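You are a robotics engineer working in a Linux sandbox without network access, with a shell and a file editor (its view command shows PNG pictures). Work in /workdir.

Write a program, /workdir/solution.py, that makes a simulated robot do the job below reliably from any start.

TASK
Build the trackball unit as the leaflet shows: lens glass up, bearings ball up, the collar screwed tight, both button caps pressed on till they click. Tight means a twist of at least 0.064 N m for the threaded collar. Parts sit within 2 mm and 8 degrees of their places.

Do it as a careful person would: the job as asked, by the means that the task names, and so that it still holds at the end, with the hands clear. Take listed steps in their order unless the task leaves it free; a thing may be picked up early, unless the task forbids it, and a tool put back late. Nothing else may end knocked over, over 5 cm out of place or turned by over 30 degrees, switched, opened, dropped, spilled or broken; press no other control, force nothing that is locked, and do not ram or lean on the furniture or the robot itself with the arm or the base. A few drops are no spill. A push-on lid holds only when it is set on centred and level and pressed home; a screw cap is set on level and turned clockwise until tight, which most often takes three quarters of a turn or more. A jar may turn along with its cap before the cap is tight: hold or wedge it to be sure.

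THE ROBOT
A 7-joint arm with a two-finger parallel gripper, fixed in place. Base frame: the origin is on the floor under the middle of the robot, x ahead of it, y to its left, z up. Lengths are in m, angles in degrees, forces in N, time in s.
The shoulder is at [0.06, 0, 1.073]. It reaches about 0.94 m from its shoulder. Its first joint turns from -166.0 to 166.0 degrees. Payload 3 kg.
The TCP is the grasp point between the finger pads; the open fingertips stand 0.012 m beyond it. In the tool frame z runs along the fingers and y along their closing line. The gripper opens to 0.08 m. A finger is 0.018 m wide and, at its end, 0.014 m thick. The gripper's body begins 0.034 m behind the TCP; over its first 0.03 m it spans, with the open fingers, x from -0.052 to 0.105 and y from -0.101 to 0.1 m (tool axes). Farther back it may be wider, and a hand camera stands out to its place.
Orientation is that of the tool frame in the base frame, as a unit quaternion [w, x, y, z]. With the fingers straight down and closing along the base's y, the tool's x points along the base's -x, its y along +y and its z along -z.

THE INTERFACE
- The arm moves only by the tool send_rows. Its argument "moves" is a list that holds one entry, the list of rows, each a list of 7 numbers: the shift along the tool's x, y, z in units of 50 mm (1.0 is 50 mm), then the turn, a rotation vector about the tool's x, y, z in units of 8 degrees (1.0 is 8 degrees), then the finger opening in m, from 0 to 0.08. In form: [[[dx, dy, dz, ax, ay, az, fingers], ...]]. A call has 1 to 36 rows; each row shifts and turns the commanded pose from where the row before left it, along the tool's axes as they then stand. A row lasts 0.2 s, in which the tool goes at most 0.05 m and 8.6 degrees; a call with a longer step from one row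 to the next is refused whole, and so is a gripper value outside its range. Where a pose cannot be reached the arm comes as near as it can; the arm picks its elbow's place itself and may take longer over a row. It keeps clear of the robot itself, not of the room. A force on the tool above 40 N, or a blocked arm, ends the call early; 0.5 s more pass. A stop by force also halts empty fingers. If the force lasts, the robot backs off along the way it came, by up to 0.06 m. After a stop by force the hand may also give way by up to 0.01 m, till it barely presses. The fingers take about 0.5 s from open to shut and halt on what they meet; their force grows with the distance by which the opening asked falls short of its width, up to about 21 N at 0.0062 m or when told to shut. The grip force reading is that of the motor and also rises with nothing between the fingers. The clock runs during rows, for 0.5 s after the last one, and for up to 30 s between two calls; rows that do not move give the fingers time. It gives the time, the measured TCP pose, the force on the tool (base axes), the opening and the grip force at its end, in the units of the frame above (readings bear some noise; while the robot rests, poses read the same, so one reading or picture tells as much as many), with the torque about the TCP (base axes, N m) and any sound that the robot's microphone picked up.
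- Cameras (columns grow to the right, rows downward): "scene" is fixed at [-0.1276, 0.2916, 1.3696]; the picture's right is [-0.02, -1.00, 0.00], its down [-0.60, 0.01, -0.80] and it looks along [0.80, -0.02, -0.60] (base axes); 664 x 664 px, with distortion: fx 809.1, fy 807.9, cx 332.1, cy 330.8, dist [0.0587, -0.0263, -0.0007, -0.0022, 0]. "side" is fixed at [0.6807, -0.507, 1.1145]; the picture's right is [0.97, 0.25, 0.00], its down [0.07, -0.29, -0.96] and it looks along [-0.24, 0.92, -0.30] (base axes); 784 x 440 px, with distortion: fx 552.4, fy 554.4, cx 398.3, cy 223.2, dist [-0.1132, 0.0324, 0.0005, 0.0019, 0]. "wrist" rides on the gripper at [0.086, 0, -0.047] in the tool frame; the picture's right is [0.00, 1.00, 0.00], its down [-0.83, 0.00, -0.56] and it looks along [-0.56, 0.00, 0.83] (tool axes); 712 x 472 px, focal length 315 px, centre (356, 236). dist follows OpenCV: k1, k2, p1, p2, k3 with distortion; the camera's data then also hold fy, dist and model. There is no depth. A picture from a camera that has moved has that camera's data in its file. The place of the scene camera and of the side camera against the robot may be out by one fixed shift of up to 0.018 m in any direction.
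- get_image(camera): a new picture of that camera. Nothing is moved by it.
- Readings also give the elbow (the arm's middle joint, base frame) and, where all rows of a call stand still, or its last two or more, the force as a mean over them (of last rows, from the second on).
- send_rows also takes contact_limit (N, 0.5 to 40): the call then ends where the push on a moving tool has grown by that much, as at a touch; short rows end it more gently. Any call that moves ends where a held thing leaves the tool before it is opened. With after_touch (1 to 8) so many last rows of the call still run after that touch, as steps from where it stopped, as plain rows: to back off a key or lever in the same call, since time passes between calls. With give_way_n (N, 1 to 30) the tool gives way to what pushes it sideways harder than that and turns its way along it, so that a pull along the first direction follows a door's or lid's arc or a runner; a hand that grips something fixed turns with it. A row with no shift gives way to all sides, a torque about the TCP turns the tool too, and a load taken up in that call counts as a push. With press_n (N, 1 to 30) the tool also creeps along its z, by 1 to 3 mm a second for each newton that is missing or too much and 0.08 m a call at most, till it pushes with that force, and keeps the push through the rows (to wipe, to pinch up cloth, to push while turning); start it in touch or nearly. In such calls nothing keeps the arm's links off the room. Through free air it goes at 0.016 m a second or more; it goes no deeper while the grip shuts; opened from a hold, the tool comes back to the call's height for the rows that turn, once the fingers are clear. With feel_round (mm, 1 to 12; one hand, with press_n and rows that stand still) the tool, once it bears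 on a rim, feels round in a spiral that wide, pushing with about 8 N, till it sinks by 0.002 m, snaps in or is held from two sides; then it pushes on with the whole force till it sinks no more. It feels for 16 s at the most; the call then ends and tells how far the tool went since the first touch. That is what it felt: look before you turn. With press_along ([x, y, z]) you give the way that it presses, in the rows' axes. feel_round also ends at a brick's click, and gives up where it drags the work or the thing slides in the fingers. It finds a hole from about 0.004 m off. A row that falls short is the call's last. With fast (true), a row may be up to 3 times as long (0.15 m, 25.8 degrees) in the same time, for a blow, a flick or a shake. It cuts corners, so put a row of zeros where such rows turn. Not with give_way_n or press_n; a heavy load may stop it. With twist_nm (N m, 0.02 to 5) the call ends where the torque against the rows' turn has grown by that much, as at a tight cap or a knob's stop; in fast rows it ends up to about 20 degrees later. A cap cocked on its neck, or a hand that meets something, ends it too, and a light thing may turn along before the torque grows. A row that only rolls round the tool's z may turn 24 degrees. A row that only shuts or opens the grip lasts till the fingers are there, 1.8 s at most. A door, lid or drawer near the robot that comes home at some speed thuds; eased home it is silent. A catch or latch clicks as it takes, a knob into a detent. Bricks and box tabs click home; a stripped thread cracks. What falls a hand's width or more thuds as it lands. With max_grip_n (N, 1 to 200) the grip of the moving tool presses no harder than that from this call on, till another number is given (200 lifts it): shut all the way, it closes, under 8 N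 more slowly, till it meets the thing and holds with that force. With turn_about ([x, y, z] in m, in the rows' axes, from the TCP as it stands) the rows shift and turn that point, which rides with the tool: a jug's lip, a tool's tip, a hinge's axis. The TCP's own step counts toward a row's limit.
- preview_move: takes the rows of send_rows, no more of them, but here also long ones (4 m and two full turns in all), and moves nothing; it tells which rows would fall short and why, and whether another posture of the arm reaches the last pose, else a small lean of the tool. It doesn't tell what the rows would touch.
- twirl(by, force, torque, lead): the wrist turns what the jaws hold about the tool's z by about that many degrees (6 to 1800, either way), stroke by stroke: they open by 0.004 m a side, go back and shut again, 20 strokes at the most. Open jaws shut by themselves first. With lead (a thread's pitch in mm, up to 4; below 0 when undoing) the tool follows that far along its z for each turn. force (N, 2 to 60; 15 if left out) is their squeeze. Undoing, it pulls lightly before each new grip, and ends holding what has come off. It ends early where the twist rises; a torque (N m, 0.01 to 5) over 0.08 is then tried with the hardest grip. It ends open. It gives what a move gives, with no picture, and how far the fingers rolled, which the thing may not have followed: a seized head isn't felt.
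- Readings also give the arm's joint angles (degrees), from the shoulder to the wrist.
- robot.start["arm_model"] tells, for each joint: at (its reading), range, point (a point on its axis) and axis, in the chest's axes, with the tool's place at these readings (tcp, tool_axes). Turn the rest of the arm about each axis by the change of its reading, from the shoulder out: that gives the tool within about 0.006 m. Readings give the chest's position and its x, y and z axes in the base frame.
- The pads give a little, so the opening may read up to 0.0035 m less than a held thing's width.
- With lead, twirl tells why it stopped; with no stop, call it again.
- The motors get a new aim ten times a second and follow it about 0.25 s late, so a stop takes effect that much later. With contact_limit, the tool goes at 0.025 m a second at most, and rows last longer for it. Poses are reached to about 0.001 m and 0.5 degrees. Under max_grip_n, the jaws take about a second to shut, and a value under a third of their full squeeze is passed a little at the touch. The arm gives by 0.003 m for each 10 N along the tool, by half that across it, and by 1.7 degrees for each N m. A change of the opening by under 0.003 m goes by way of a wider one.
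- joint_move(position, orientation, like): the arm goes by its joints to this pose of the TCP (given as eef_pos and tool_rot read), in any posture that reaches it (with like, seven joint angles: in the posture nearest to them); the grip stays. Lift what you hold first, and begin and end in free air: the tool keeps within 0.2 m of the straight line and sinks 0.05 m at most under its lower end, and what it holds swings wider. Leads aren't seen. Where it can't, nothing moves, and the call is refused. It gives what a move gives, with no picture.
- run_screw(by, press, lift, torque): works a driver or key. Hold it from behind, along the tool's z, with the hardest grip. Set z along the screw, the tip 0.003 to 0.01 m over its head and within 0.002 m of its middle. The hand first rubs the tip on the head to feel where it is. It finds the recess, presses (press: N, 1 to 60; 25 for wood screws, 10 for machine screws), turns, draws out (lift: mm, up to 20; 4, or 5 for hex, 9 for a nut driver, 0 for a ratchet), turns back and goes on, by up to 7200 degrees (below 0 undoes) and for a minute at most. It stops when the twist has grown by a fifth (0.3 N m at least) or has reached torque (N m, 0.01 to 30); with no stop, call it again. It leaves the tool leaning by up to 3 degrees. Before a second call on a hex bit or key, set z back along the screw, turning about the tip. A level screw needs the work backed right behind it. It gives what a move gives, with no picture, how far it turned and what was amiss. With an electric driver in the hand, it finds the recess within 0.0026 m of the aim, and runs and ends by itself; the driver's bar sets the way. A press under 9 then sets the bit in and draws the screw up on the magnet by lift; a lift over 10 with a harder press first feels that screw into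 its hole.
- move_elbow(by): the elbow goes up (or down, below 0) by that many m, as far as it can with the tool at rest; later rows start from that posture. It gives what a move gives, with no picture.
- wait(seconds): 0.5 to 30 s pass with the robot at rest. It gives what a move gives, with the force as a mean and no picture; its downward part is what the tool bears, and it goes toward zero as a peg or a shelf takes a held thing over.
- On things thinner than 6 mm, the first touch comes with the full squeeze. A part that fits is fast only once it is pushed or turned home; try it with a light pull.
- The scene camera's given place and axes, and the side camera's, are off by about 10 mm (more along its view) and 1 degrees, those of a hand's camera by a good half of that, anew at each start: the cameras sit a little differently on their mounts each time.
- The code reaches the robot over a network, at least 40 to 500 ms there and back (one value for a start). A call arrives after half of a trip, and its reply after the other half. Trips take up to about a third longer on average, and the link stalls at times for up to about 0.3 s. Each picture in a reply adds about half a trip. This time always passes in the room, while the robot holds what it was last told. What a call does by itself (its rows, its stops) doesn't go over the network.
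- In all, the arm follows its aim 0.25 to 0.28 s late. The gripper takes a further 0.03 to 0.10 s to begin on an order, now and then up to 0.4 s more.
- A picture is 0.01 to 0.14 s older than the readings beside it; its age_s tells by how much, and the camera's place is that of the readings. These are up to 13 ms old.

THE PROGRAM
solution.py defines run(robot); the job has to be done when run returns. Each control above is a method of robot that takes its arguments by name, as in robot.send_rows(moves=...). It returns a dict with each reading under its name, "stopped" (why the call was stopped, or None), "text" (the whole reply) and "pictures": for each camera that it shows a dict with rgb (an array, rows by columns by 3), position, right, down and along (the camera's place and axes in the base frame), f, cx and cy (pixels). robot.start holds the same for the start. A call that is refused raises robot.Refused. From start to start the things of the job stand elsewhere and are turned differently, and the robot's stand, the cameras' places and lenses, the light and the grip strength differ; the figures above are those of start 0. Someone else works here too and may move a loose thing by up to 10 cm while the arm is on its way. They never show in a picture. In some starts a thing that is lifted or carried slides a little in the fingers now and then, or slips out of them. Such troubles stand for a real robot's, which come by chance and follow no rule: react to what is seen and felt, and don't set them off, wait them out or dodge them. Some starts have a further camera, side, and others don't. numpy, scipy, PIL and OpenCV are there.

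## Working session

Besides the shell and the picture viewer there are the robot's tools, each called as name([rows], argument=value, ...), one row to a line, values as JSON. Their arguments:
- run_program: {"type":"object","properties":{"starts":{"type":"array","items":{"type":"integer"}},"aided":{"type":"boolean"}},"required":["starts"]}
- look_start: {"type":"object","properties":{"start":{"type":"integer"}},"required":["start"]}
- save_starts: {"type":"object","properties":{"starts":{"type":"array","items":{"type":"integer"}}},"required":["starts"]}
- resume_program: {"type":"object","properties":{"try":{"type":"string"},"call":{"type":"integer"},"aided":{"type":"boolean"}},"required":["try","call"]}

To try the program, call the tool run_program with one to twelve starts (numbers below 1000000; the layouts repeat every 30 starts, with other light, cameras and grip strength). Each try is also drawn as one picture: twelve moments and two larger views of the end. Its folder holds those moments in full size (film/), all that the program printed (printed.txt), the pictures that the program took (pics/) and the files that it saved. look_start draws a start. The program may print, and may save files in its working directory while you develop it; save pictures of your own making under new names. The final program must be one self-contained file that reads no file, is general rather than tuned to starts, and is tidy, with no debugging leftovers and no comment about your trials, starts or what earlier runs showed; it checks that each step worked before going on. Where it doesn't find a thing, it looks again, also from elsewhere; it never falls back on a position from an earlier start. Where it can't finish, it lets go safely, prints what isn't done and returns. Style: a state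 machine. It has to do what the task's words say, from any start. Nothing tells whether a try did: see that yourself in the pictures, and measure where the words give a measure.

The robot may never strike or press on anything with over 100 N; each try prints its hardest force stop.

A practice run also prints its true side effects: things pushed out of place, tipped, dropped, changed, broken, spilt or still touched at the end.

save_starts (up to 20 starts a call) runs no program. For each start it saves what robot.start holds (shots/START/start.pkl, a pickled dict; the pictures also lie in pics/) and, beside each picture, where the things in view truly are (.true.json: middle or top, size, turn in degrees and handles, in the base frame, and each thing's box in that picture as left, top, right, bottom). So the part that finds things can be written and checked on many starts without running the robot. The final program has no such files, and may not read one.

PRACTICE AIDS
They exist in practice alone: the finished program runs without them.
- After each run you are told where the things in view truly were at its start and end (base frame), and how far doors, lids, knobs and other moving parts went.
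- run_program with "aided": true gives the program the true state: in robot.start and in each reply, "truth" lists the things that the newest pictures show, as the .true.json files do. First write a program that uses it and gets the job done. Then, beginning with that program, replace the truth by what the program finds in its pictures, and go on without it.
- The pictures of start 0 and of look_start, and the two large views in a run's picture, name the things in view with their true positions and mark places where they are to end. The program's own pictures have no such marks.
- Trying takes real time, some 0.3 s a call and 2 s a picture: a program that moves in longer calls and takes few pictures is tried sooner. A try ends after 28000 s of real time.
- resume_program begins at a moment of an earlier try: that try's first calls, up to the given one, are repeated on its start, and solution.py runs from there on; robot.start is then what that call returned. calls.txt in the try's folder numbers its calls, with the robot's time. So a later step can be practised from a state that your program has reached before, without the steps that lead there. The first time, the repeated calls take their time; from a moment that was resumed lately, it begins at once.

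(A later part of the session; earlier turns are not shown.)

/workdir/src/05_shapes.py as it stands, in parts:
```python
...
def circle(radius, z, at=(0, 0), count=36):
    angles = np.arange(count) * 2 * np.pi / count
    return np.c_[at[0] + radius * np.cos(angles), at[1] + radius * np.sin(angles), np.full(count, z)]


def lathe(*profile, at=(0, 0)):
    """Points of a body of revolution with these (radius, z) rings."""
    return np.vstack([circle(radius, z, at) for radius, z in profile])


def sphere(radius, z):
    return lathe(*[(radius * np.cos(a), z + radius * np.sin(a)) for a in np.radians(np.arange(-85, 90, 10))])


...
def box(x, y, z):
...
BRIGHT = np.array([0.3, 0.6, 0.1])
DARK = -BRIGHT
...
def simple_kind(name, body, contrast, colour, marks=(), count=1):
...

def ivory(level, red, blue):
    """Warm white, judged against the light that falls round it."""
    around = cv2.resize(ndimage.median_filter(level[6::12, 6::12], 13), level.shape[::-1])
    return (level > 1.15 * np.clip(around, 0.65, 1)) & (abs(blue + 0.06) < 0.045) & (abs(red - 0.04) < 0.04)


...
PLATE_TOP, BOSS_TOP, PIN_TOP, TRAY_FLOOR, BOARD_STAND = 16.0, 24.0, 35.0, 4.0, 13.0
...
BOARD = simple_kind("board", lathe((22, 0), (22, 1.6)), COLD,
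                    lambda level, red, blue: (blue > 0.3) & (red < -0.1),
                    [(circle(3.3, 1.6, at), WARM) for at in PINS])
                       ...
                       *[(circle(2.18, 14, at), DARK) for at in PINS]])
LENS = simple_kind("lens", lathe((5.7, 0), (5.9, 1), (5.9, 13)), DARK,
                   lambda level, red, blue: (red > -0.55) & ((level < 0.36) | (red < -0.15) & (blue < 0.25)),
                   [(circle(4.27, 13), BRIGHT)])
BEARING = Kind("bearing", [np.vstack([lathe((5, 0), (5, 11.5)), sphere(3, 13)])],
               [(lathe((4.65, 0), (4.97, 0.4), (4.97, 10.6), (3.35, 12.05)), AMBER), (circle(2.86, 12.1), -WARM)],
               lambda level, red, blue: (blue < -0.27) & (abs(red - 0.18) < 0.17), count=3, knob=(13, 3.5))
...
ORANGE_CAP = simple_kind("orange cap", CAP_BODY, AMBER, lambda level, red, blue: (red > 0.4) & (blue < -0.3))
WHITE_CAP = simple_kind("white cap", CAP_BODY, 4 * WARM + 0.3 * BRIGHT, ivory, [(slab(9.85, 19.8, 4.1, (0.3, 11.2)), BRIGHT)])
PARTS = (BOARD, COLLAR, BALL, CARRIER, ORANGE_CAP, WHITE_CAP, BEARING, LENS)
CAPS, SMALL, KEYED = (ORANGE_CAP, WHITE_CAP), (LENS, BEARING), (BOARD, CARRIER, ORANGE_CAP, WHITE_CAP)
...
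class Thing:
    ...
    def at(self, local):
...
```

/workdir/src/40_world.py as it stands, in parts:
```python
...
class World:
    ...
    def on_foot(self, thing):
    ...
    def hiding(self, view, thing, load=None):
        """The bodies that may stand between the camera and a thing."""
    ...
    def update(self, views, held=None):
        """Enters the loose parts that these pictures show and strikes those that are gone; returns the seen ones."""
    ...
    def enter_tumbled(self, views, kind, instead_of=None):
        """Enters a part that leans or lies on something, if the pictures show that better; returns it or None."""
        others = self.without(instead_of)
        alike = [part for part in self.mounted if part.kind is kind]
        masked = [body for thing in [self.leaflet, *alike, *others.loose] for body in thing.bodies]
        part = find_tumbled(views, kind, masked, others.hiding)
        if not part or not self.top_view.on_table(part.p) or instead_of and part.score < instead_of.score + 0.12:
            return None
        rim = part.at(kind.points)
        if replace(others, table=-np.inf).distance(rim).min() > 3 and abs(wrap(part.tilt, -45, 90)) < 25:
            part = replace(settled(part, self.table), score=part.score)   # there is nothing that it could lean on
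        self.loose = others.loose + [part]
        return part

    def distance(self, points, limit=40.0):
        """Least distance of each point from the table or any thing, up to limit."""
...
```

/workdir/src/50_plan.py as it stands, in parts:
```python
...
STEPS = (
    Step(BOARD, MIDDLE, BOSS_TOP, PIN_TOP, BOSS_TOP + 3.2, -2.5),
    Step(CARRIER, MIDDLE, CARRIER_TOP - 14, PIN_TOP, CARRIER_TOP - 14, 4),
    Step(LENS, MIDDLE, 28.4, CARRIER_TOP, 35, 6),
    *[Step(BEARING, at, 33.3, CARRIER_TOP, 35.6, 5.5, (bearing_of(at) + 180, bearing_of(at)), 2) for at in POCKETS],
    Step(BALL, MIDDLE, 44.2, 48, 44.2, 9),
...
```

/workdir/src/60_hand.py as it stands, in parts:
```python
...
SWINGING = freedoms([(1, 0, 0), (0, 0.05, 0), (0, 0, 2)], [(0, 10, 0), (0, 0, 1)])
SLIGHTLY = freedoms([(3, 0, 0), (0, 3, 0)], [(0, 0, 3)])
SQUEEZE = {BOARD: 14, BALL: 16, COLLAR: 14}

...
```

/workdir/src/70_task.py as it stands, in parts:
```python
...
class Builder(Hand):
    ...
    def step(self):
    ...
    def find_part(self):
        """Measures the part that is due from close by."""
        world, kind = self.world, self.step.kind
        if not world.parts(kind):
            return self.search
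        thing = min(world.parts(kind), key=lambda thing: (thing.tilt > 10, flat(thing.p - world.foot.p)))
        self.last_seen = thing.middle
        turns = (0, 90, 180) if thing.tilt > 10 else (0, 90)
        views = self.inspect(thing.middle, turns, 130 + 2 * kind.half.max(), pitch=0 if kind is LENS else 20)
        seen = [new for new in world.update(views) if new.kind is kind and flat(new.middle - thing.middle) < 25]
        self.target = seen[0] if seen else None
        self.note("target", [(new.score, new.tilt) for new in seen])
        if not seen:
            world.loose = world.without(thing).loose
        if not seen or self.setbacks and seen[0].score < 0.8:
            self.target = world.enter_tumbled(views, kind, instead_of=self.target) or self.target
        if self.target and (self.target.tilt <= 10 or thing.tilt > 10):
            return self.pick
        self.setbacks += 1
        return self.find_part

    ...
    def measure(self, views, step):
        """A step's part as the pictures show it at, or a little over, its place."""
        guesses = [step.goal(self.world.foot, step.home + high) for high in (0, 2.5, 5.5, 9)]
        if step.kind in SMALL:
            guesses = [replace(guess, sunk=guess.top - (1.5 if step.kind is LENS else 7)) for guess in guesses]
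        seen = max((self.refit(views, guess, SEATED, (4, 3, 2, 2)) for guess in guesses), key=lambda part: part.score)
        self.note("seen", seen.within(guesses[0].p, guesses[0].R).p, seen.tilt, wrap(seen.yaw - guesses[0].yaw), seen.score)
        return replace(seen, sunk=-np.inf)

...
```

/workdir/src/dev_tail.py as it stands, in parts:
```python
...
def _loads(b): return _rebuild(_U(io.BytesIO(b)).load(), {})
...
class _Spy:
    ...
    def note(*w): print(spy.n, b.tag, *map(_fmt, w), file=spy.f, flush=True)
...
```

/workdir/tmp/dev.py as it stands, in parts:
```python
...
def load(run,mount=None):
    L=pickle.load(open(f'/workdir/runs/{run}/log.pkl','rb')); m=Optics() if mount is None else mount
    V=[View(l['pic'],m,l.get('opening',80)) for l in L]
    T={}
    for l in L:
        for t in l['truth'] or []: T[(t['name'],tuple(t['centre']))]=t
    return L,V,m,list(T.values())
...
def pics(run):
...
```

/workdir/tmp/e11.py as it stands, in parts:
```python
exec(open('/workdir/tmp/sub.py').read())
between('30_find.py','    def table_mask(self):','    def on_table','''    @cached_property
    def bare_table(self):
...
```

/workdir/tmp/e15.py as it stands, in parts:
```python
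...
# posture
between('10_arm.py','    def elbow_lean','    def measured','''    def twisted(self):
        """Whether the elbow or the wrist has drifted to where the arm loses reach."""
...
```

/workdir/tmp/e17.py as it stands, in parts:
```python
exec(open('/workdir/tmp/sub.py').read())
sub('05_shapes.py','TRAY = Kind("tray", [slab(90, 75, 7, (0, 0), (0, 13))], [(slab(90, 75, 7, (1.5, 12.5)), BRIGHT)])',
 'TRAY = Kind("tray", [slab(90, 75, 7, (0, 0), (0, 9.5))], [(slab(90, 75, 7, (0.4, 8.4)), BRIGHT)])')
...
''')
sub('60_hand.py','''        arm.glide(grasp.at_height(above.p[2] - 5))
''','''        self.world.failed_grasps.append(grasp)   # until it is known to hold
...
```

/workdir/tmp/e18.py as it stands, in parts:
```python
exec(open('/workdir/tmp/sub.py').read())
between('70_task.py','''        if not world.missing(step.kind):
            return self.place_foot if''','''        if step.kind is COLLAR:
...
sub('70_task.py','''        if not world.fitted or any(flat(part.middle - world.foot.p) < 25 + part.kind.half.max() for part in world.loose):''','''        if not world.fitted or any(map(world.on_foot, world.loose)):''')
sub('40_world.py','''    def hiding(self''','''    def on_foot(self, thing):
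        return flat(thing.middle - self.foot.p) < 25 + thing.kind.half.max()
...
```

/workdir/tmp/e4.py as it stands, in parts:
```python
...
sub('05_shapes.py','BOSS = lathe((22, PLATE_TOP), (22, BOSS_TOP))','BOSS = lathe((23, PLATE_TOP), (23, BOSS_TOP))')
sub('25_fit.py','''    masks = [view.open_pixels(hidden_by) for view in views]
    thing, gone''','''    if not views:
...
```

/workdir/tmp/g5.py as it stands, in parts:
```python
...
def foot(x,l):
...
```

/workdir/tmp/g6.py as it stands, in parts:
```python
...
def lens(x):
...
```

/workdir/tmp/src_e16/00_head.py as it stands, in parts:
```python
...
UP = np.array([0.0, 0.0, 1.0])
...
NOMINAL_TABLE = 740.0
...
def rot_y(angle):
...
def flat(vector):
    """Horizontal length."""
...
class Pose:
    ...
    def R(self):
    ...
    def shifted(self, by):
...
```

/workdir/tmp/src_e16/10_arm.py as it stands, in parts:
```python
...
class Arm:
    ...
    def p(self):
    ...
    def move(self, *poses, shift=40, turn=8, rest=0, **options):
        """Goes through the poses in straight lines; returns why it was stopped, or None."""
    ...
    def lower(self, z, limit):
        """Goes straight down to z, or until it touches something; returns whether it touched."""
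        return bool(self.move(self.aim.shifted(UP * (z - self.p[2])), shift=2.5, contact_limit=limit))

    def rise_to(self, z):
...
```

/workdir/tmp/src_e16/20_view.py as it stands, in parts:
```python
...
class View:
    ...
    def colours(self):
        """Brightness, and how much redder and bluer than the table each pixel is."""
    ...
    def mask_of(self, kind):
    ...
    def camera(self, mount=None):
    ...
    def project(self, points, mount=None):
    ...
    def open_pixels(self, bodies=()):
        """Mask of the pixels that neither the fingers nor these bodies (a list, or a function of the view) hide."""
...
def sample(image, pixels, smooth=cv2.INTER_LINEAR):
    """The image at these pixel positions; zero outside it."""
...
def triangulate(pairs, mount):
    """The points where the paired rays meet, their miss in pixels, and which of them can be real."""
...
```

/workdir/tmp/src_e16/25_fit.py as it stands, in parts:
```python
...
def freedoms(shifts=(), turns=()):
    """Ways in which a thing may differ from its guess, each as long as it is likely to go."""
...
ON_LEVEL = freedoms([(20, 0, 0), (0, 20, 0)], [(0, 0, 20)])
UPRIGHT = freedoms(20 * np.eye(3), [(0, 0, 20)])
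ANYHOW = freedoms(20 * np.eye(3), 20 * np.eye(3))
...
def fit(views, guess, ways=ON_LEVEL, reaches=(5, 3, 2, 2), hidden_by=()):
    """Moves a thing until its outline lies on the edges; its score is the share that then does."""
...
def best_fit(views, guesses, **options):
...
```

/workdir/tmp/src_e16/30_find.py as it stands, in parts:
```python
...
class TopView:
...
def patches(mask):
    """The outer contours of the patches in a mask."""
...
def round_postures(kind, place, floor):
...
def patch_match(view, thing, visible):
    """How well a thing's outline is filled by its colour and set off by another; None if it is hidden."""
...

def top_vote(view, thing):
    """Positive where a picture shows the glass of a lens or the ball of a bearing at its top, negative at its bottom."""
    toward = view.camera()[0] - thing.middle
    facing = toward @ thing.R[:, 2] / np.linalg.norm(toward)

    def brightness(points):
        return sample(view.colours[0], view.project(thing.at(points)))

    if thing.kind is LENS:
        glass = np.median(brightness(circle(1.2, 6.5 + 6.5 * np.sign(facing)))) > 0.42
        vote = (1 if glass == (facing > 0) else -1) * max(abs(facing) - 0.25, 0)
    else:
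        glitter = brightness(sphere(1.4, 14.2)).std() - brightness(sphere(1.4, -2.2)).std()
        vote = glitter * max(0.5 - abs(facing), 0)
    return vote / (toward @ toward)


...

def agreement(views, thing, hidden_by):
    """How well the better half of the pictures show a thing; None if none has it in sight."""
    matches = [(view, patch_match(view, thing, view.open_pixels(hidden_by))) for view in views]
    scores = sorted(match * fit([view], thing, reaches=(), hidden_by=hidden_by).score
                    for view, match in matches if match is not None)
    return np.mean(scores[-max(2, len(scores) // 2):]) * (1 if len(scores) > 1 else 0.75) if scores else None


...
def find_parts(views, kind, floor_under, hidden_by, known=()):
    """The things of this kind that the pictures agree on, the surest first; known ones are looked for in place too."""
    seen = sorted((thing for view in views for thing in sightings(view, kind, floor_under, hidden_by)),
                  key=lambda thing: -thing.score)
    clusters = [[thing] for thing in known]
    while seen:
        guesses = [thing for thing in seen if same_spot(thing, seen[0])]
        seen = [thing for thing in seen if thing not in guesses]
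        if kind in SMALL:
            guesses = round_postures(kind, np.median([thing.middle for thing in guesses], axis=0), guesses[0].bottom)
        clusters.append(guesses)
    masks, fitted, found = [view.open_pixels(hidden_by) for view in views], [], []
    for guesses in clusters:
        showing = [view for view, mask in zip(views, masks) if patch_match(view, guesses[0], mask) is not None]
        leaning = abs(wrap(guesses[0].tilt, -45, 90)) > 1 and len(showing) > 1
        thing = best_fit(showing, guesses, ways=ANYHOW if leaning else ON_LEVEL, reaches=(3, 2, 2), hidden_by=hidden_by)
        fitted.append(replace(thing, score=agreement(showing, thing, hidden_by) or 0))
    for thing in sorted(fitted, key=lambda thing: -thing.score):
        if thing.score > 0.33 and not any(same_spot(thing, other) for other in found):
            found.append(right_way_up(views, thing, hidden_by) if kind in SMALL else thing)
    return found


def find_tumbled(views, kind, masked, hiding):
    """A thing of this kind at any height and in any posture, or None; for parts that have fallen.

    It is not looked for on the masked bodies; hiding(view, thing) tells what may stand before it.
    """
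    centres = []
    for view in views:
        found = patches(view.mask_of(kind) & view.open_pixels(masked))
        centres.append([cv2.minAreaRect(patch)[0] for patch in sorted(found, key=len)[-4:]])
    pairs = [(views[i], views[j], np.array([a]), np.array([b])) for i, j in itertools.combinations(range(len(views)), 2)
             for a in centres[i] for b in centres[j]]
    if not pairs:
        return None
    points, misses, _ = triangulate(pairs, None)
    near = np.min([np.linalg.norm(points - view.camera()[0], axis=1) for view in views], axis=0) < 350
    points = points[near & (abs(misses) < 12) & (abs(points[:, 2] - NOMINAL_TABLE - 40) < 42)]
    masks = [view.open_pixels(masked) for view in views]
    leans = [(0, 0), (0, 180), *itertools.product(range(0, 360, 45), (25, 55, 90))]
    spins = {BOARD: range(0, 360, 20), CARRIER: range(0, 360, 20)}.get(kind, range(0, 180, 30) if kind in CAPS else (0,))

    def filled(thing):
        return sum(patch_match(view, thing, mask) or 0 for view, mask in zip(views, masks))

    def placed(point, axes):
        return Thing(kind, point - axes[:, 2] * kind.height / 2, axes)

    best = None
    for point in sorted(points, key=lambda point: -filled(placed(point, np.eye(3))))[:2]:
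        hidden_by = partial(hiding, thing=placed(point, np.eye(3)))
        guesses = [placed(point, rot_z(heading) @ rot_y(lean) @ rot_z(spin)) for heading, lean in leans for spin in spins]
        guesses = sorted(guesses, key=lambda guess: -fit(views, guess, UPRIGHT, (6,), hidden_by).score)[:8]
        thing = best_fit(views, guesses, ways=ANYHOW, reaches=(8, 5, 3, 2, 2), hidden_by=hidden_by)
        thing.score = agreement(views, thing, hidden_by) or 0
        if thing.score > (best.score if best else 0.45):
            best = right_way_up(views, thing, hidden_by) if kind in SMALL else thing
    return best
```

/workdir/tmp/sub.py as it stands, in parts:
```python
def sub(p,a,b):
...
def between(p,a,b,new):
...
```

View /workdir/tmp/a.png

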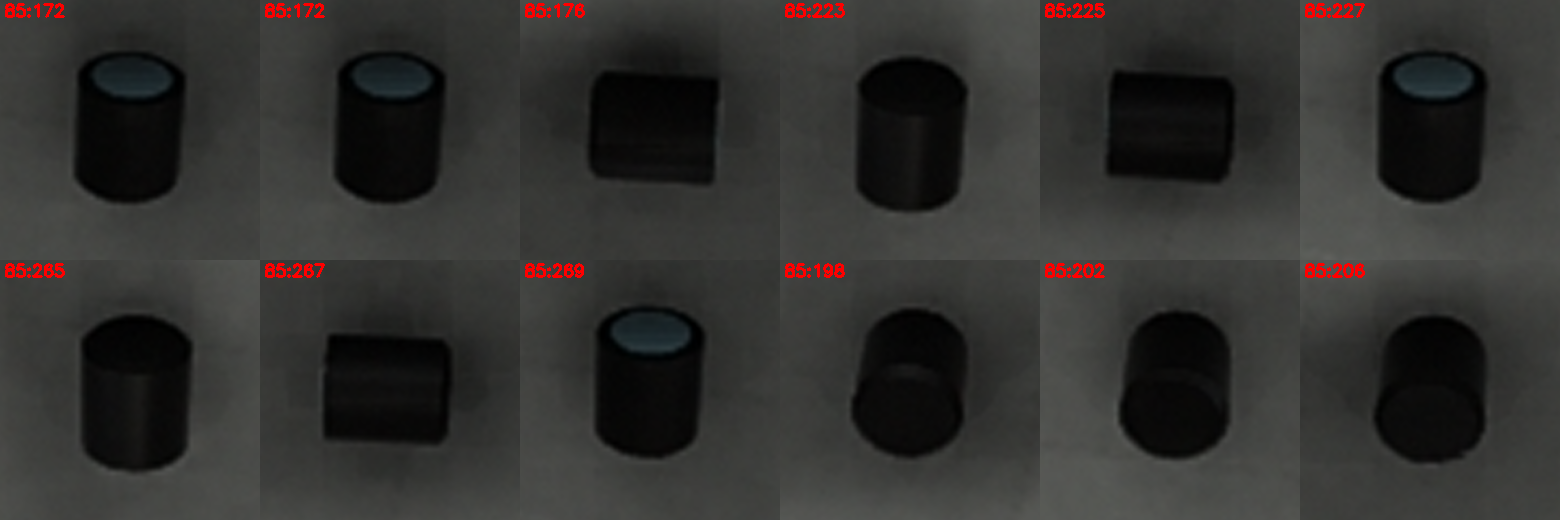

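```bash
cd /workdir; cat > tmp/t38.py <<'E'
# colour statistics: glass, plate, bore
exec(open('/workdir/tmp/dev.py').read())
G=[];Pl=[];B=[];W=[]
for d in sorted(glob.glob('/workdir/runs/032*')+glob.glob('/workdir/runs/029*')):
    P=pics(d[14:]); g=[];pl=[];b=[]
    for k,v in P.items():
        w=v.world
        if not w.foot or not v.tag.startswith(('find_part','examine','release')): continue
        def col(pts):
            u=v.project(pts)
            return [np.median(sample(c,u)) for c in v.colours] if (sample(v.open_pixels(),u)>.99).all() else None
        T=[t for t in v.truth if 'lens' in t['name'] and t['tilt']<3]
        if T and len(w.fitted)<4 and np.linalg.norm(np.array(T[0]['centre'])*1000-v.camera()[0])<230:
            c=col(circle(1.5,6.5)+np.array(T[0]['centre'])*1000); g+=[c] if c else []
        if v.tag.startswith('examine'):
            c=col(w.foot.at(circle(3,16,(40,24)))); pl+=[c] if c else []
            if len(w.fitted)==2 and not(T and flat(np.array(T[0]['centre'])*1000-w.foot.p)<3):
                c=col(w.foot.at(circle(1.5,41))); b+=[c] if c else []
    f=lambda a:'-' if not a else f'{np.min(a,0).round(2)}{np.max(a,0).round(2)}'
    print(d[-2:],'glass',f(g),'plate',f(pl),'bore',f(b))
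E
python3 tmp/t38.py; cat tmp/t16.py
```

```text
88 glass [ 0.55 -0.32  0.07][ 1.24 -0.17  0.11] plate [ 0.28 -0.   -0.  ][0.4  0.86 0.02] bore -
90 glass [ 0.77 -0.33  0.07][ 1.13 -0.15  0.13] plate [ 0.35 -0.01  0.01][0.53 0.02 0.04] bore -
91 glass - plate [ 0.33 -0.02  0.01][0.45 0.   0.04] bore -
92 glass [ 0.68 -0.31  0.08][ 0.83 -0.21  0.12] plate [ 0.33 -0.    0.  ][0.51 0.02 0.03] bore -
93 glass [ 0.58 -0.33  0.05][ 1.07 -0.16  0.13] plate [ 0.21 -0.92 -0.01][0.48 0.86 0.05] bore -
94 glass [ 0.95 -0.32  0.06][ 1.63 -0.15  0.12] plate [ 0.34 -0.01  0.01][0.47 0.01 0.04] bore -
95 glass [ 0.69 -0.3   0.05][ 1.48 -0.09  0.11] plate [ 0.29 -0.02  0.  ][0.47 0.02 0.04] bore -
96 glass [ 0.52 -0.31  0.07][ 1.18 -0.18  0.11] plate [ 0.12 -1.21 -0.55][0.49 0.61 0.05] bore -
97 glass [ 0.54 -0.33  0.07][ 0.78 -0.19  0.12] plate [ 0.29 -0.01  0.02][ 0.35 -0.01  0.04] bore [ 0.26  0.06 -0.17][ 0.29  0.07 -0.16]
98 glass [ 0.73 -0.3   0.06][ 1.32 -0.15  0.11] plate [ 0.34  0.01 -0.01][0.55 0.03 0.02] bore -
99 glass [ 0.59 -0.34  0.06][ 1.18 -0.19  0.11] plate [ 0.28 -0.01 -0.56][0.56 0.9  0.04] bore -
74 glass [ 0.59 -0.32  0.03][ 1.38 -0.13  0.11] plate [ 0.33 -1.   -0.  ][0.52 0.02 0.03] bore -
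75 glass [ 0.56 -0.32  0.07][ 1.09 -0.21  0.12] plate [ 0.17 -0.97 -0.39][0.37 1.18 0.06] bore [ 0.26  0.05 -0.16][ 0.3   0.07 -0.16]
77 glass [ 0.62 -0.32  0.06][ 1.24 -0.17  0.12] plate [ 0.26 -0.15 -0.56][0.95 0.73 0.06] bore [ 0.25  0.06 -0.2 ][ 0.41  0.09 -0.15]
85 glass [ 0.46 -0.33  0.09][ 1.23 -0.22  0.12] plate [ 0.34 -0.08  0.01][0.48 0.01 0.02] bore [ 0.22  0.08 -0.21][ 0.31  0.09 -0.19]
90 glass [ 0.77 -0.33  0.05][ 1.33 -0.14  0.12] plate [ 0.35 -1.04 -0.26][0.57 0.43 0.05] bore [ 0.23  0.07 -0.21][ 0.32  0.08 -0.16]
92 glass [ 0.58 -0.33  0.09][ 1.21 -0.23  0.1 ] plate [ 0.23 -0.   -0.67][0.53 0.85 0.03] bore -
93 glass [ 0.58 -0.34  0.05][ 1.11 -0.16  0.13] plate [ 0.3  -1.05  0.02][ 0.45 -0.    0.09] bore -
94 glass [ 0.69 -0.31  0.07][ 1.45 -0.14  0.12] plate [ 0.33 -0.01 -0.11][0.63 0.06 0.03] bore [ 0.2   0.05 -0.2 ][ 0.42  0.08 -0.16]
95 glass [ 0.69 -0.29  0.06][ 1.48 -0.09  0.11] plate [ 0.22 -0.01  0.01][0.49 1.28 0.04] bore -
96 glass [ 0.53 -0.32  0.07][ 1.14 -0.16  0.11] plate [ 0.21 -0.01 -0.56][0.45 0.93 0.03] bore -
97 glass [ 0.48 -0.33  0.08][ 1.07 -0.21  0.12] plate [ 0.29 -0.02  0.02][0.43 0.01 0.04] bore -
98 glass [ 0.6  -0.31  0.05][ 1.29 -0.14  0.11] plate [ 0.32 -0.   -0.1 ][0.59 0.05 0.01] bore -
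# replays every find_part of the runs; prints what it makes of the target against the truth
exec(open('/workdir/tmp/dev.py').read())
import copy
NM={'board':'board','carrier':'carrier','lens':'lens','bearing':'ball bearing','ball':'red ball','collar':'collar','orange cap':'cap','white cap':'cap'}
only=sys.argv[2:] 
for d in sorted(glob.glob(f'/workdir/runs/{sys.argv[1]}*')):
    P=pics(d.split('/')[-1]); groups=[]; out=[]
    for c,v in P.items():
        if v.tag.startswith('find_part'):
            key=(v.tag,[tuple(t.p) for t in v.world.loose])
            if groups and groups[-1][0]==key and c-groups[-1][1][-1]<=4: groups[-1][1].append(c)
            else: groups.append((key,[c]))
    for _,cs in groups:
        V=[P[c] for c in cs]; w=V[0].world; kind=STEPS[len(w.fitted)].kind
        if only and kind.name not in only: continue
        thing=min(w.parts(kind),key=lambda t:(t.tilt>10,flat(t.p-w.foot.p)))
        seen=[n for n in w.update(V) if n.kind is kind and flat(n.middle-thing.middle)<25]
        T=[t for v in V for t in v.truth if NM[kind.name] in t['name']]
        if not T: out.append(f'{cs[0]}:{kind.name} notruth'); continue
        t=min(T,key=lambda t:flat(np.array(t['centre'])*1000-thing.middle))
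        if not seen: out.append(f'[{cs[0]} {kind.name} NONE true tilt {t["tilt"]} d {flat(np.array(t["centre"])*1000-thing.middle):.0f}]'); continue
        e=np.linalg.norm(seen[0].middle-np.array(t['centre'])*1000); bad=e>1.7 or abs(seen[0].tilt-t['tilt'])>6
        out.append(f'[{cs[0]} {kind.name} e {e:.1f} tilt {seen[0].tilt:.0f}/{t["tilt"]} s {seen[0].score:.2f}{" BAD" if bad else ""}]' if bad or t['tilt']>5 else f'{kind.name[:3]}{seen[0].score*100:.0f}')
    print(d[-2:],' '.join(out),flush=True)
```

```bash
cd /workdir; cp -r src tmp/src_e18; python3 tmp/t16.py 032 lens > tmp/lens_old.txt 2>&1 & cd /workdir; sleep 5; cat > tmp/e19.py <<'E'
exec(open('/workdir/tmp/sub.py').read())
sub('05_shapes.py','''def ivory(level, red, blue):
    """Warm white, judged against the light that falls round it."""
    around = cv2.resize(ndimage.median_filter(level[6::12, 6::12], 13), level.shape[::-1])
    return (level > 1.15 * np.clip(around, 0.65, 1)) & (abs(blue + 0.06) < 0.045) & (abs(red - 0.04) < 0.04)
''','''def surroundings(level, stride):
    """The brightness that prevails round each pixel."""
    return cv2.resize(ndimage.median_filter(level[stride // 2::stride, stride // 2::stride], 13), level.shape[::-1])


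def ivory(level, red, blue):
    bright = level > 1.15 * np.clip(surroundings(level, 12), 0.65, 1)
    return bright & (abs(blue + 0.06) < 0.045) & (abs(red - 0.04) < 0.04)


def glassy(level, red, blue):
    return (level > 0.22) & (blue - red > 0.12) & (red > -0.55) & (abs(blue - 0.1) < 0.15)


def black_or_glassy(level, red, blue):
    black = (level < np.clip(0.6 * surroundings(level, 7), 0.1, 0.36)) & (red > -0.55)
    return black | glassy(level, red, blue)
''')
sub('05_shapes.py','''LENS = simple_kind("lens", lathe((5.7, 0), (5.9, 1), (5.9, 13)), DARK,
                   lambda level, red, blue: (red > -0.55) & ((level < 0.36) | (red < -0.15) & (blue < 0.25)),
                   [(circle(4.27, 13), BRIGHT)])''','''LENS = simple_kind("lens", lathe((5.7, 0), (5.9, 1), (5.9, 13)), DARK, black_or_glassy, [(circle(4.27, 13), BRIGHT)])''')
sub('05_shapes.py','''PARTS = (BOARD''','''SOCKET = simple_kind("socket", box((-4, 4), (-10, 10), (0,)), DARK, None)   # in the underside of a cap
PARTS = (BOARD''')
between('30_find.py','def top_vote','def agreement','''def glass_shows(view, lens, z=LENS.height):
    """Whether the end of a lens that is at this height in it looks like glass."""
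    return sample(glassy(*view.colours), view.project(lens.at(circle(1.5, z)))).mean() > 0.4


def top_vote(view, thing):
    """Positive where a picture shows that a part's top is at the end at which it is taken to be, else negative."""
    toward = view.camera()[0] - thing.middle
    facing = toward @ thing.R[:, 2] / np.linalg.norm(toward)
    if thing.kind is BEARING:
        top, bottom = (sample(view.colours[0], view.project(thing.at(sphere(1.4, z)))).std() for z in (14.2, -2.2))
        return (top - bottom) * max(0.5 - abs(facing), 0) / (toward @ toward)
    near_end = thing.kind.height * (facing > 0)
    if thing.kind is LENS:
        is_top = glass_shows(view, thing, near_end)
    else:
        is_top = fit([view], Thing(SOCKET, thing.at(UP * near_end), thing.R), SLIGHTLY, (3, 2)).score < 0.5
    return (1 if is_top == (facing > 0) else -1) * max(abs(facing) - 0.25, 0) / (toward @ toward)


def right_way_up(views, thing, hidden_by):
    """A part whose ends have a like outline, turned end for end if the pictures show its top at the other end."""
    if thing.kind not in (*SMALL, *CAPS):
        return thing
    votes = [top_vote(view, thing) for view in views if patch_match(view, thing, view.open_pixels(hidden_by))]
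    if thing.kind is BEARING and abs(thing.tilt - 90) > 60:
        votes = [90 - thing.tilt]   # it cannot stand on its ball
    if sum(votes) >= 0:
        return thing
    length = 12 if thing.kind is BEARING else thing.kind.height
    return replace(thing, p=thing.at(UP * length), R=thing.R @ rot_y(180))


''')
sub('30_find.py','found.append(right_way_up(views, thing, hidden_by) if kind in SMALL else thing)','found.append(right_way_up(views, thing, hidden_by))')
sub('30_find.py','best = right_way_up(views, thing, hidden_by) if kind in SMALL else thing','best = right_way_up(views, thing, hidden_by)')
sub('60_hand.py','''SLIGHTLY = freedoms([(3, 0, 0), (0, 3, 0)], [(0, 0, 3)])
''','')
sub('25_fit.py','''UPRIGHT = freedoms''','''SLIGHTLY = freedoms([(3, 0, 0), (0, 3, 0)], [(0, 0, 3)])
UPRIGHT = freedoms''')
between('30_find.py','def find_tumbled','    leans = [','''def crossings(views, kind, masks):
    """Points at which the rays to patches of a kind's colour meet."""
    centres = [[cv2.minAreaRect(patch)[0] for patch in sorted(patches(view.mask_of(kind) & mask), key=len)[-4:]]
               for view, mask in zip(views, masks)]
    pairs = [(views[i], views[j], np.array([a]), np.array([b]))
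             for i, j in itertools.combinations(range(len(views)), 2) for a in centres[i] for b in centres[j]]
    if not pairs:
        return []
    points, misses, _ = triangulate(pairs, None)
    near = np.min([np.linalg.norm(points - view.camera()[0], axis=1) for view in views], axis=0) < 350
    return list(points[near & (abs(misses) < 12) & (abs(points[:, 2] - NOMINAL_TABLE - 40) < 42)])


def best_coloured(views, kind, masks, spots):
    """The few of these spots that most have a kind's colour, in the pictures whose masks show them."""
    def blurred(view, mask):
        return sample(cv2.blur(mask.astype(np.float32), (13, 13)), view.project(spots))

    share = (sum(blurred(view, view.mask_of(kind) & mask) for view, mask in zip(views, masks))
             / (0.7 + sum(map(blurred, views, masks))))
    best = []
    while len(best) < 3 and share.max() > 0.4:
        best.append(spots[share.argmax()])
        share[flat(spots - best[-1]) < 8] = 0
    return best


def find_tumbled(views, kind, masked, hiding, hints):
    """A thing of this kind at any height and in any posture, or None; for parts that have fallen.

    It is not looked for on the masked bodies; hiding(view, thing) tells what may stand before it.
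    """
    masks = [view.open_pixels(masked) for view in views]
''')
sub('30_find.py','''    for point in sorted(points, key=lambda point: -filled(placed(point, np.eye(3))))[:2]:
''','''    for point in sorted(crossings(views, kind, masks), key=lambda point: -filled(placed(point, np.eye(3))))[:2] + hints:
''')
sub('40_world.py','''        part = find_tumbled(views, kind, masked, others.hiding)
''','''        hints = []
        if kind is LENS and views:   # on the foot its patch runs into the shadows
            spots = self.foot.at(box(np.arange(-64, 65, 2), np.arange(-38, 39, 2), (PLATE_TOP + 6,)))
            masks = [view.open_pixels(self.screens) for view in views]
            hints = best_coloured(views, kind, masks, spots[others.distance(spots) > 4.5])
        part = find_tumbled(views, kind, masked, others.hiding, hints)
''')
sub('70_task.py','''        self.note("seen", seen.within''','''        if step.kind is LENS and not any(glass_shows(view, seen) for view in views):
            seen.score = 0.0   # the empty bore has the same outline
        self.note("seen", seen.within''')
sub('70_task.py','key=lambda thing: (thing.tilt > 10, flat(thing.p - world.foot.p)))','key=lambda thing: flat(thing.p - world.foot.p) + 500 * (\n            thing.tilt > 10 and not world.on_foot(thing)))')
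sub('10_arm.py','''        return bool(self.move(self.aim.shifted(UP * (z - self.p[2])), shift=2.5, contact_limit=limit))
''','''        drop = self.p[2] - z
        stages = [self.aim.shifted(UP * (left - drop)) for left in (4.5, 3, 1.5) if left < drop - 1]
        return bool(self.move(*stages, self.aim.shifted(-UP * drop), shift=2.5, contact_limit=limit))
''')
E
wait; python3 tmp/e19.py; cat > tmp/t39.py <<'E'
# t39.py run:c0-c1 ... : update + enter_tumbled on these pictures, against the truth
exec(open('/workdir/tmp/dev.py').read())
NM={'board':'board','carrier':'carrier','lens':'lens','bearing':'ball bearing','ball':'red ball','collar':'collar','orange cap':'cap','white cap':'cap'}
cache={}
for a in sys.argv[1:]:
    run,cs=a.split(':'); c0,c1=map(int,cs.split('-')); P=cache[run]=cache.get(run) or pics(run)
    V=[P[c] for c in P if c0<=c<=c1]; w=V[0].world; kind=STEPS[len(w.fitted)].kind; t0=time.time()
    w.top_view=_loads(pickle.load(open(glob.glob(f'/workdir/runs/{run}*/log.pkl')[0],'rb'))['top'])
    def show(p):
        if not p: return 'none'
        T=min((t for v in V for t in v.truth if NM[kind.name] in t['name']),key=lambda t:flat(np.array(t['centre'])*1000-p.middle))
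        return f"[err {np.linalg.norm(p.middle-np.array(T['centre'])*1000):.1f} tilt {p.tilt:.0f}/{T['tilt']} s {p.score:.2f}]"
    s=[p for p in w.update(V) if p.kind is kind]; w.loose=[p for p in w.loose if p.kind is not kind]
    print(a,kind.name,len(V),'update',[show(p) for p in s],'tumbled',show(w.enter_tumbled(V,kind)),f'{time.time()-t0:.0f}s')
E
python3 tmp/t39.py 032_start90:163-167 032_start77:97-101 032_start77:113-116 032_start94:125-129 032_start94:150-153 032_start93:360-362 032_start96:472-476 032_start85:222-227 032_start85:264-269 032_start95:346-349
```

```text
032_start90:163-167 lens 3 update ['[err 0.4 tilt 0/0 s 0.70]'] tumbled [err 0.3 tilt 1/0 s 0.75] 4s
032_start77:97-101 lens 3 update [] tumbled none 4s
032_start77:113-116 lens 2 update ['[err 0.5 tilt 0/0 s 0.70]'] tumbled [err 0.5 tilt 0/0 s 0.63] 2s
032_start94:125-129 lens 3 update [] tumbled none 4s
032_start94:150-153 lens 2 update ['[err 0.4 tilt 90/90 s 0.50]'] tumbled none 2s
032_start93:360-362 orange cap 2 update ['[err 0.7 tilt 180/180 s 0.67]'] tumbled [err 0.6 tilt 0/180 s 0.72] 2s
032_start96:472-476 white cap 3 update ['[err 0.7 tilt 180/180 s 0.56]'] tumbled [err 0.8 tilt 180/180 s 0.71] 5s
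032_start85:222-227 lens 3 update ['[err 0.4 tilt 90/90 s 0.90]'] tumbled [err 0.3 tilt 90/90 s 0.87] 2s
032_start85:264-269 lens 3 update ['[err 0.6 tilt 90/90 s 0.72]'] tumbled [err 0.7 tilt 90/90 s 0.89] 2s
032_start95:346-349 orange cap 2 update ['[err 0.4 tilt 0/0 s 0.79]'] tumbled [err 0.4 tilt 0/0 s 0.91] 1s
```

```bash
cd /workdir; cat > tmp/t40.py <<'E'
exec(open('/workdir/tmp/dev.py').read())
for run,c0,c1 in (('032_start77',97,101),('032_start94',125,129),('032_start94',150,153)):
    P=pics(run); V=[P[c] for c in P if c0<=c<=c1]; w=V[0].world; w.loose=[p for p in w.loose if p.kind is not LENS]
    T=[t for v in V for t in v.truth if 'lens' in t['name']][0]; tp=np.array(T['centre'])*1000
    spots = w.foot.at(box(np.arange(-64, 65, 2), np.arange(-38, 39, 2), (PLATE_TOP + 6,)))
    masks = [view.open_pixels(w.screens) for view in V]
    H=best_coloured(V, LENS, masks, spots[w.distance(spots) > 4.5]); print(run,[(h-tp).round() for h in H], w.distance(tp[None]))
    g=round_postures(LENS,tp,w.table+16); hid=partial(w.hiding,thing=g[0]); t=best_fit(V,g,hidden_by=hid)
    print('  true-start',(t.middle-tp).round(1),t.tilt,round(t.score,2),[patch_match(v,t,v.open_pixels(hid)) for v in V],[round(fit([v],t,reaches=(),hidden_by=hid).score,2) for v in V],agreement(V,t,hid))
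for run,cs,kind in (('032_start93',(358,360,362),ORANGE_CAP),('032_start96',(472,474,476),WHITE_CAP),('032_start95',(347,349),ORANGE_CAP),('032_start96',(454,456),WHITE_CAP)):
    P=pics(run); V=[P[c] for c in cs if c in P]; w=V[-1].world; w.top_view=_loads(pickle.load(open(f'/workdir/runs/{run}/log.pkl','rb'))['top'])
    t=[p for p in w.update(V) if p.kind is kind][0]
    print(run,t.tilt,[(round(fit([v],Thing(SOCKET,t.middle+UP*5.9,t.R),SLIGHTLY,(3,2)).score,2),patch_match(v,t,v.open_pixels(w.screens))) for v in V])
E
python3 tmp/t40.py
```

```text
032_start77 [array([-5., -1., -1.]), array([ 3., -3., -1.]), array([ 1.,  5., -1.])] [6.81]
  true-start [-0.1 -0.1 -0.3] 0.0 0.75 [np.float64(0.6712962962962963), np.float64(0.13962264150943393), None] [np.float64(0.69), np.float64(0.8), np.float64(0.83)] 0.288329640235934
032_start94 [array([-4., -6.,  0.]), array([ 4., -3.,  0.]), array([-3.,  2.,  0.])] [5.66]
  true-start [ 0.4 -0.3  0.2] 90.0 0.41 [np.float64(0.7396825396825397), None, np.float64(0.5126582278481013)] [np.float64(0.3), np.float64(0.39), np.float64(0.43)] 0.22299086076175656
032_start94 [array([-4.,  4.,  0.]), array([ 3., -0.,  0.]), array([-5., -4.,  0.])] [5.66]
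  true-start [-0.1 -0.3  0.2] 90.0 0.64 [None, np.float64(0.8049242424242424)] [np.float64(0.47), np.float64(0.69)] 0.418109669614388
032_start93 0.0 [(np.float64(0.54), np.float64(1.0)), (np.float64(0.62), None), (np.float64(0.49), np.float64(1.0))]
032_start96 180.0 [(np.float64(0.62), np.float64(0.9747760490334749)), (np.float64(0.5), np.float64(1.0)), (np.float64(0.51), np.float64(1.0))]
032_start95 0.0 [(np.float64(0.0), np.float64(1.0)), (np.float64(0.0), np.float64(1.0))]
032_start96 0.0 [(np.float64(0.0), np.float64(1.0)), (np.float64(0.01), np.float64(1.0))]
```

```bash
cd /workdir && ls && wc -l src/*.py && ls runs | tail -5 && cat mk.py
```

```text
mk.py
pics
runs
shots
solution.py
src
start0
tmp
   112 src/00_head.py
   214 src/05_shapes.py
   132 src/10_arm.py
   158 src/20_view.py
   128 src/25_fit.py
   304 src/30_find.py
   226 src/40_world.py
   203 src/50_plan.py
   173 src/60_hand.py
   432 src/70_task.py
    22 src/dev_survey.py
    85 src/dev_tail.py
  2189 total
032_start94
032_start95
032_start96
032_start97
032_start98
"""mk.py [final | RUN CALL]: assembles solution.py"""
import os,glob,sys,re,pickle,base64
src='\n'.join(open(f).read().rstrip('\n')+'\n\n' for f in sorted(glob.glob('/workdir/src/[0-9]*.py'))).rstrip('\n')+'\n'
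if sys.argv[1:]==['final']: src=re.sub(r'(?m)^ *self\.note\(.*\n','',src)
else:
    body=src[src.index('class Builder'):]
    states=sorted(set(re.findall(r'self\.(\w+)(?![\w(.\[])',body)+['find_work','give_up'])&set(re.findall(r'    def (\w+)\(self\):',body))-{'step','sunk_by','straighten'})
    tail=open('/workdir/src/dev_tail.py').read(); res='None'; c0=0
    if sys.argv[1:]:
        ns={}; exec(src+'\nCALL0=0\n'+tail,ns)
        L=pickle.load(open(glob.glob(f'/workdir/runs/{sys.argv[1]}*/log.pkl')[0],'rb')); c0=int(sys.argv[2])
        st=ns['_loads'](L['snaps'][c0]); st['world'].top_view=ns['_loads'](L['top'])
        if sys.argv[3:]: st['_state']=sys.argv[3]
        tv=st['world'].top_view
        if tv is not None:
            tv.__dict__={k:v.astype('float32') for k,v in tv.__dict__.items() if k in ('points','level','red','blue')}
        pickle.dump(ns['_dumps'](st),open('/workdir/tmp/resume.pkl','wb'))
        import zlib
        res=f"base64.b64encode(__import__('zlib').decompress(base64.b64decode({base64.b64encode(zlib.compress(ns['_dumps'](st)))!r})))"
    src+=tail+f'FAULTS={os.environ.get("FAULTS",0)}\nWEIGHTS={os.environ.get("WEIGHTS",[1,1,1,.5,.5,.5,1.3,1.3,1,1])}\nSTATES={states!r}\nCALL0={c0}\nRESUME={res}\n'
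open('/workdir/solution.py','w').write(src); compile(src,'solution.py','exec'); print(len(src))
```

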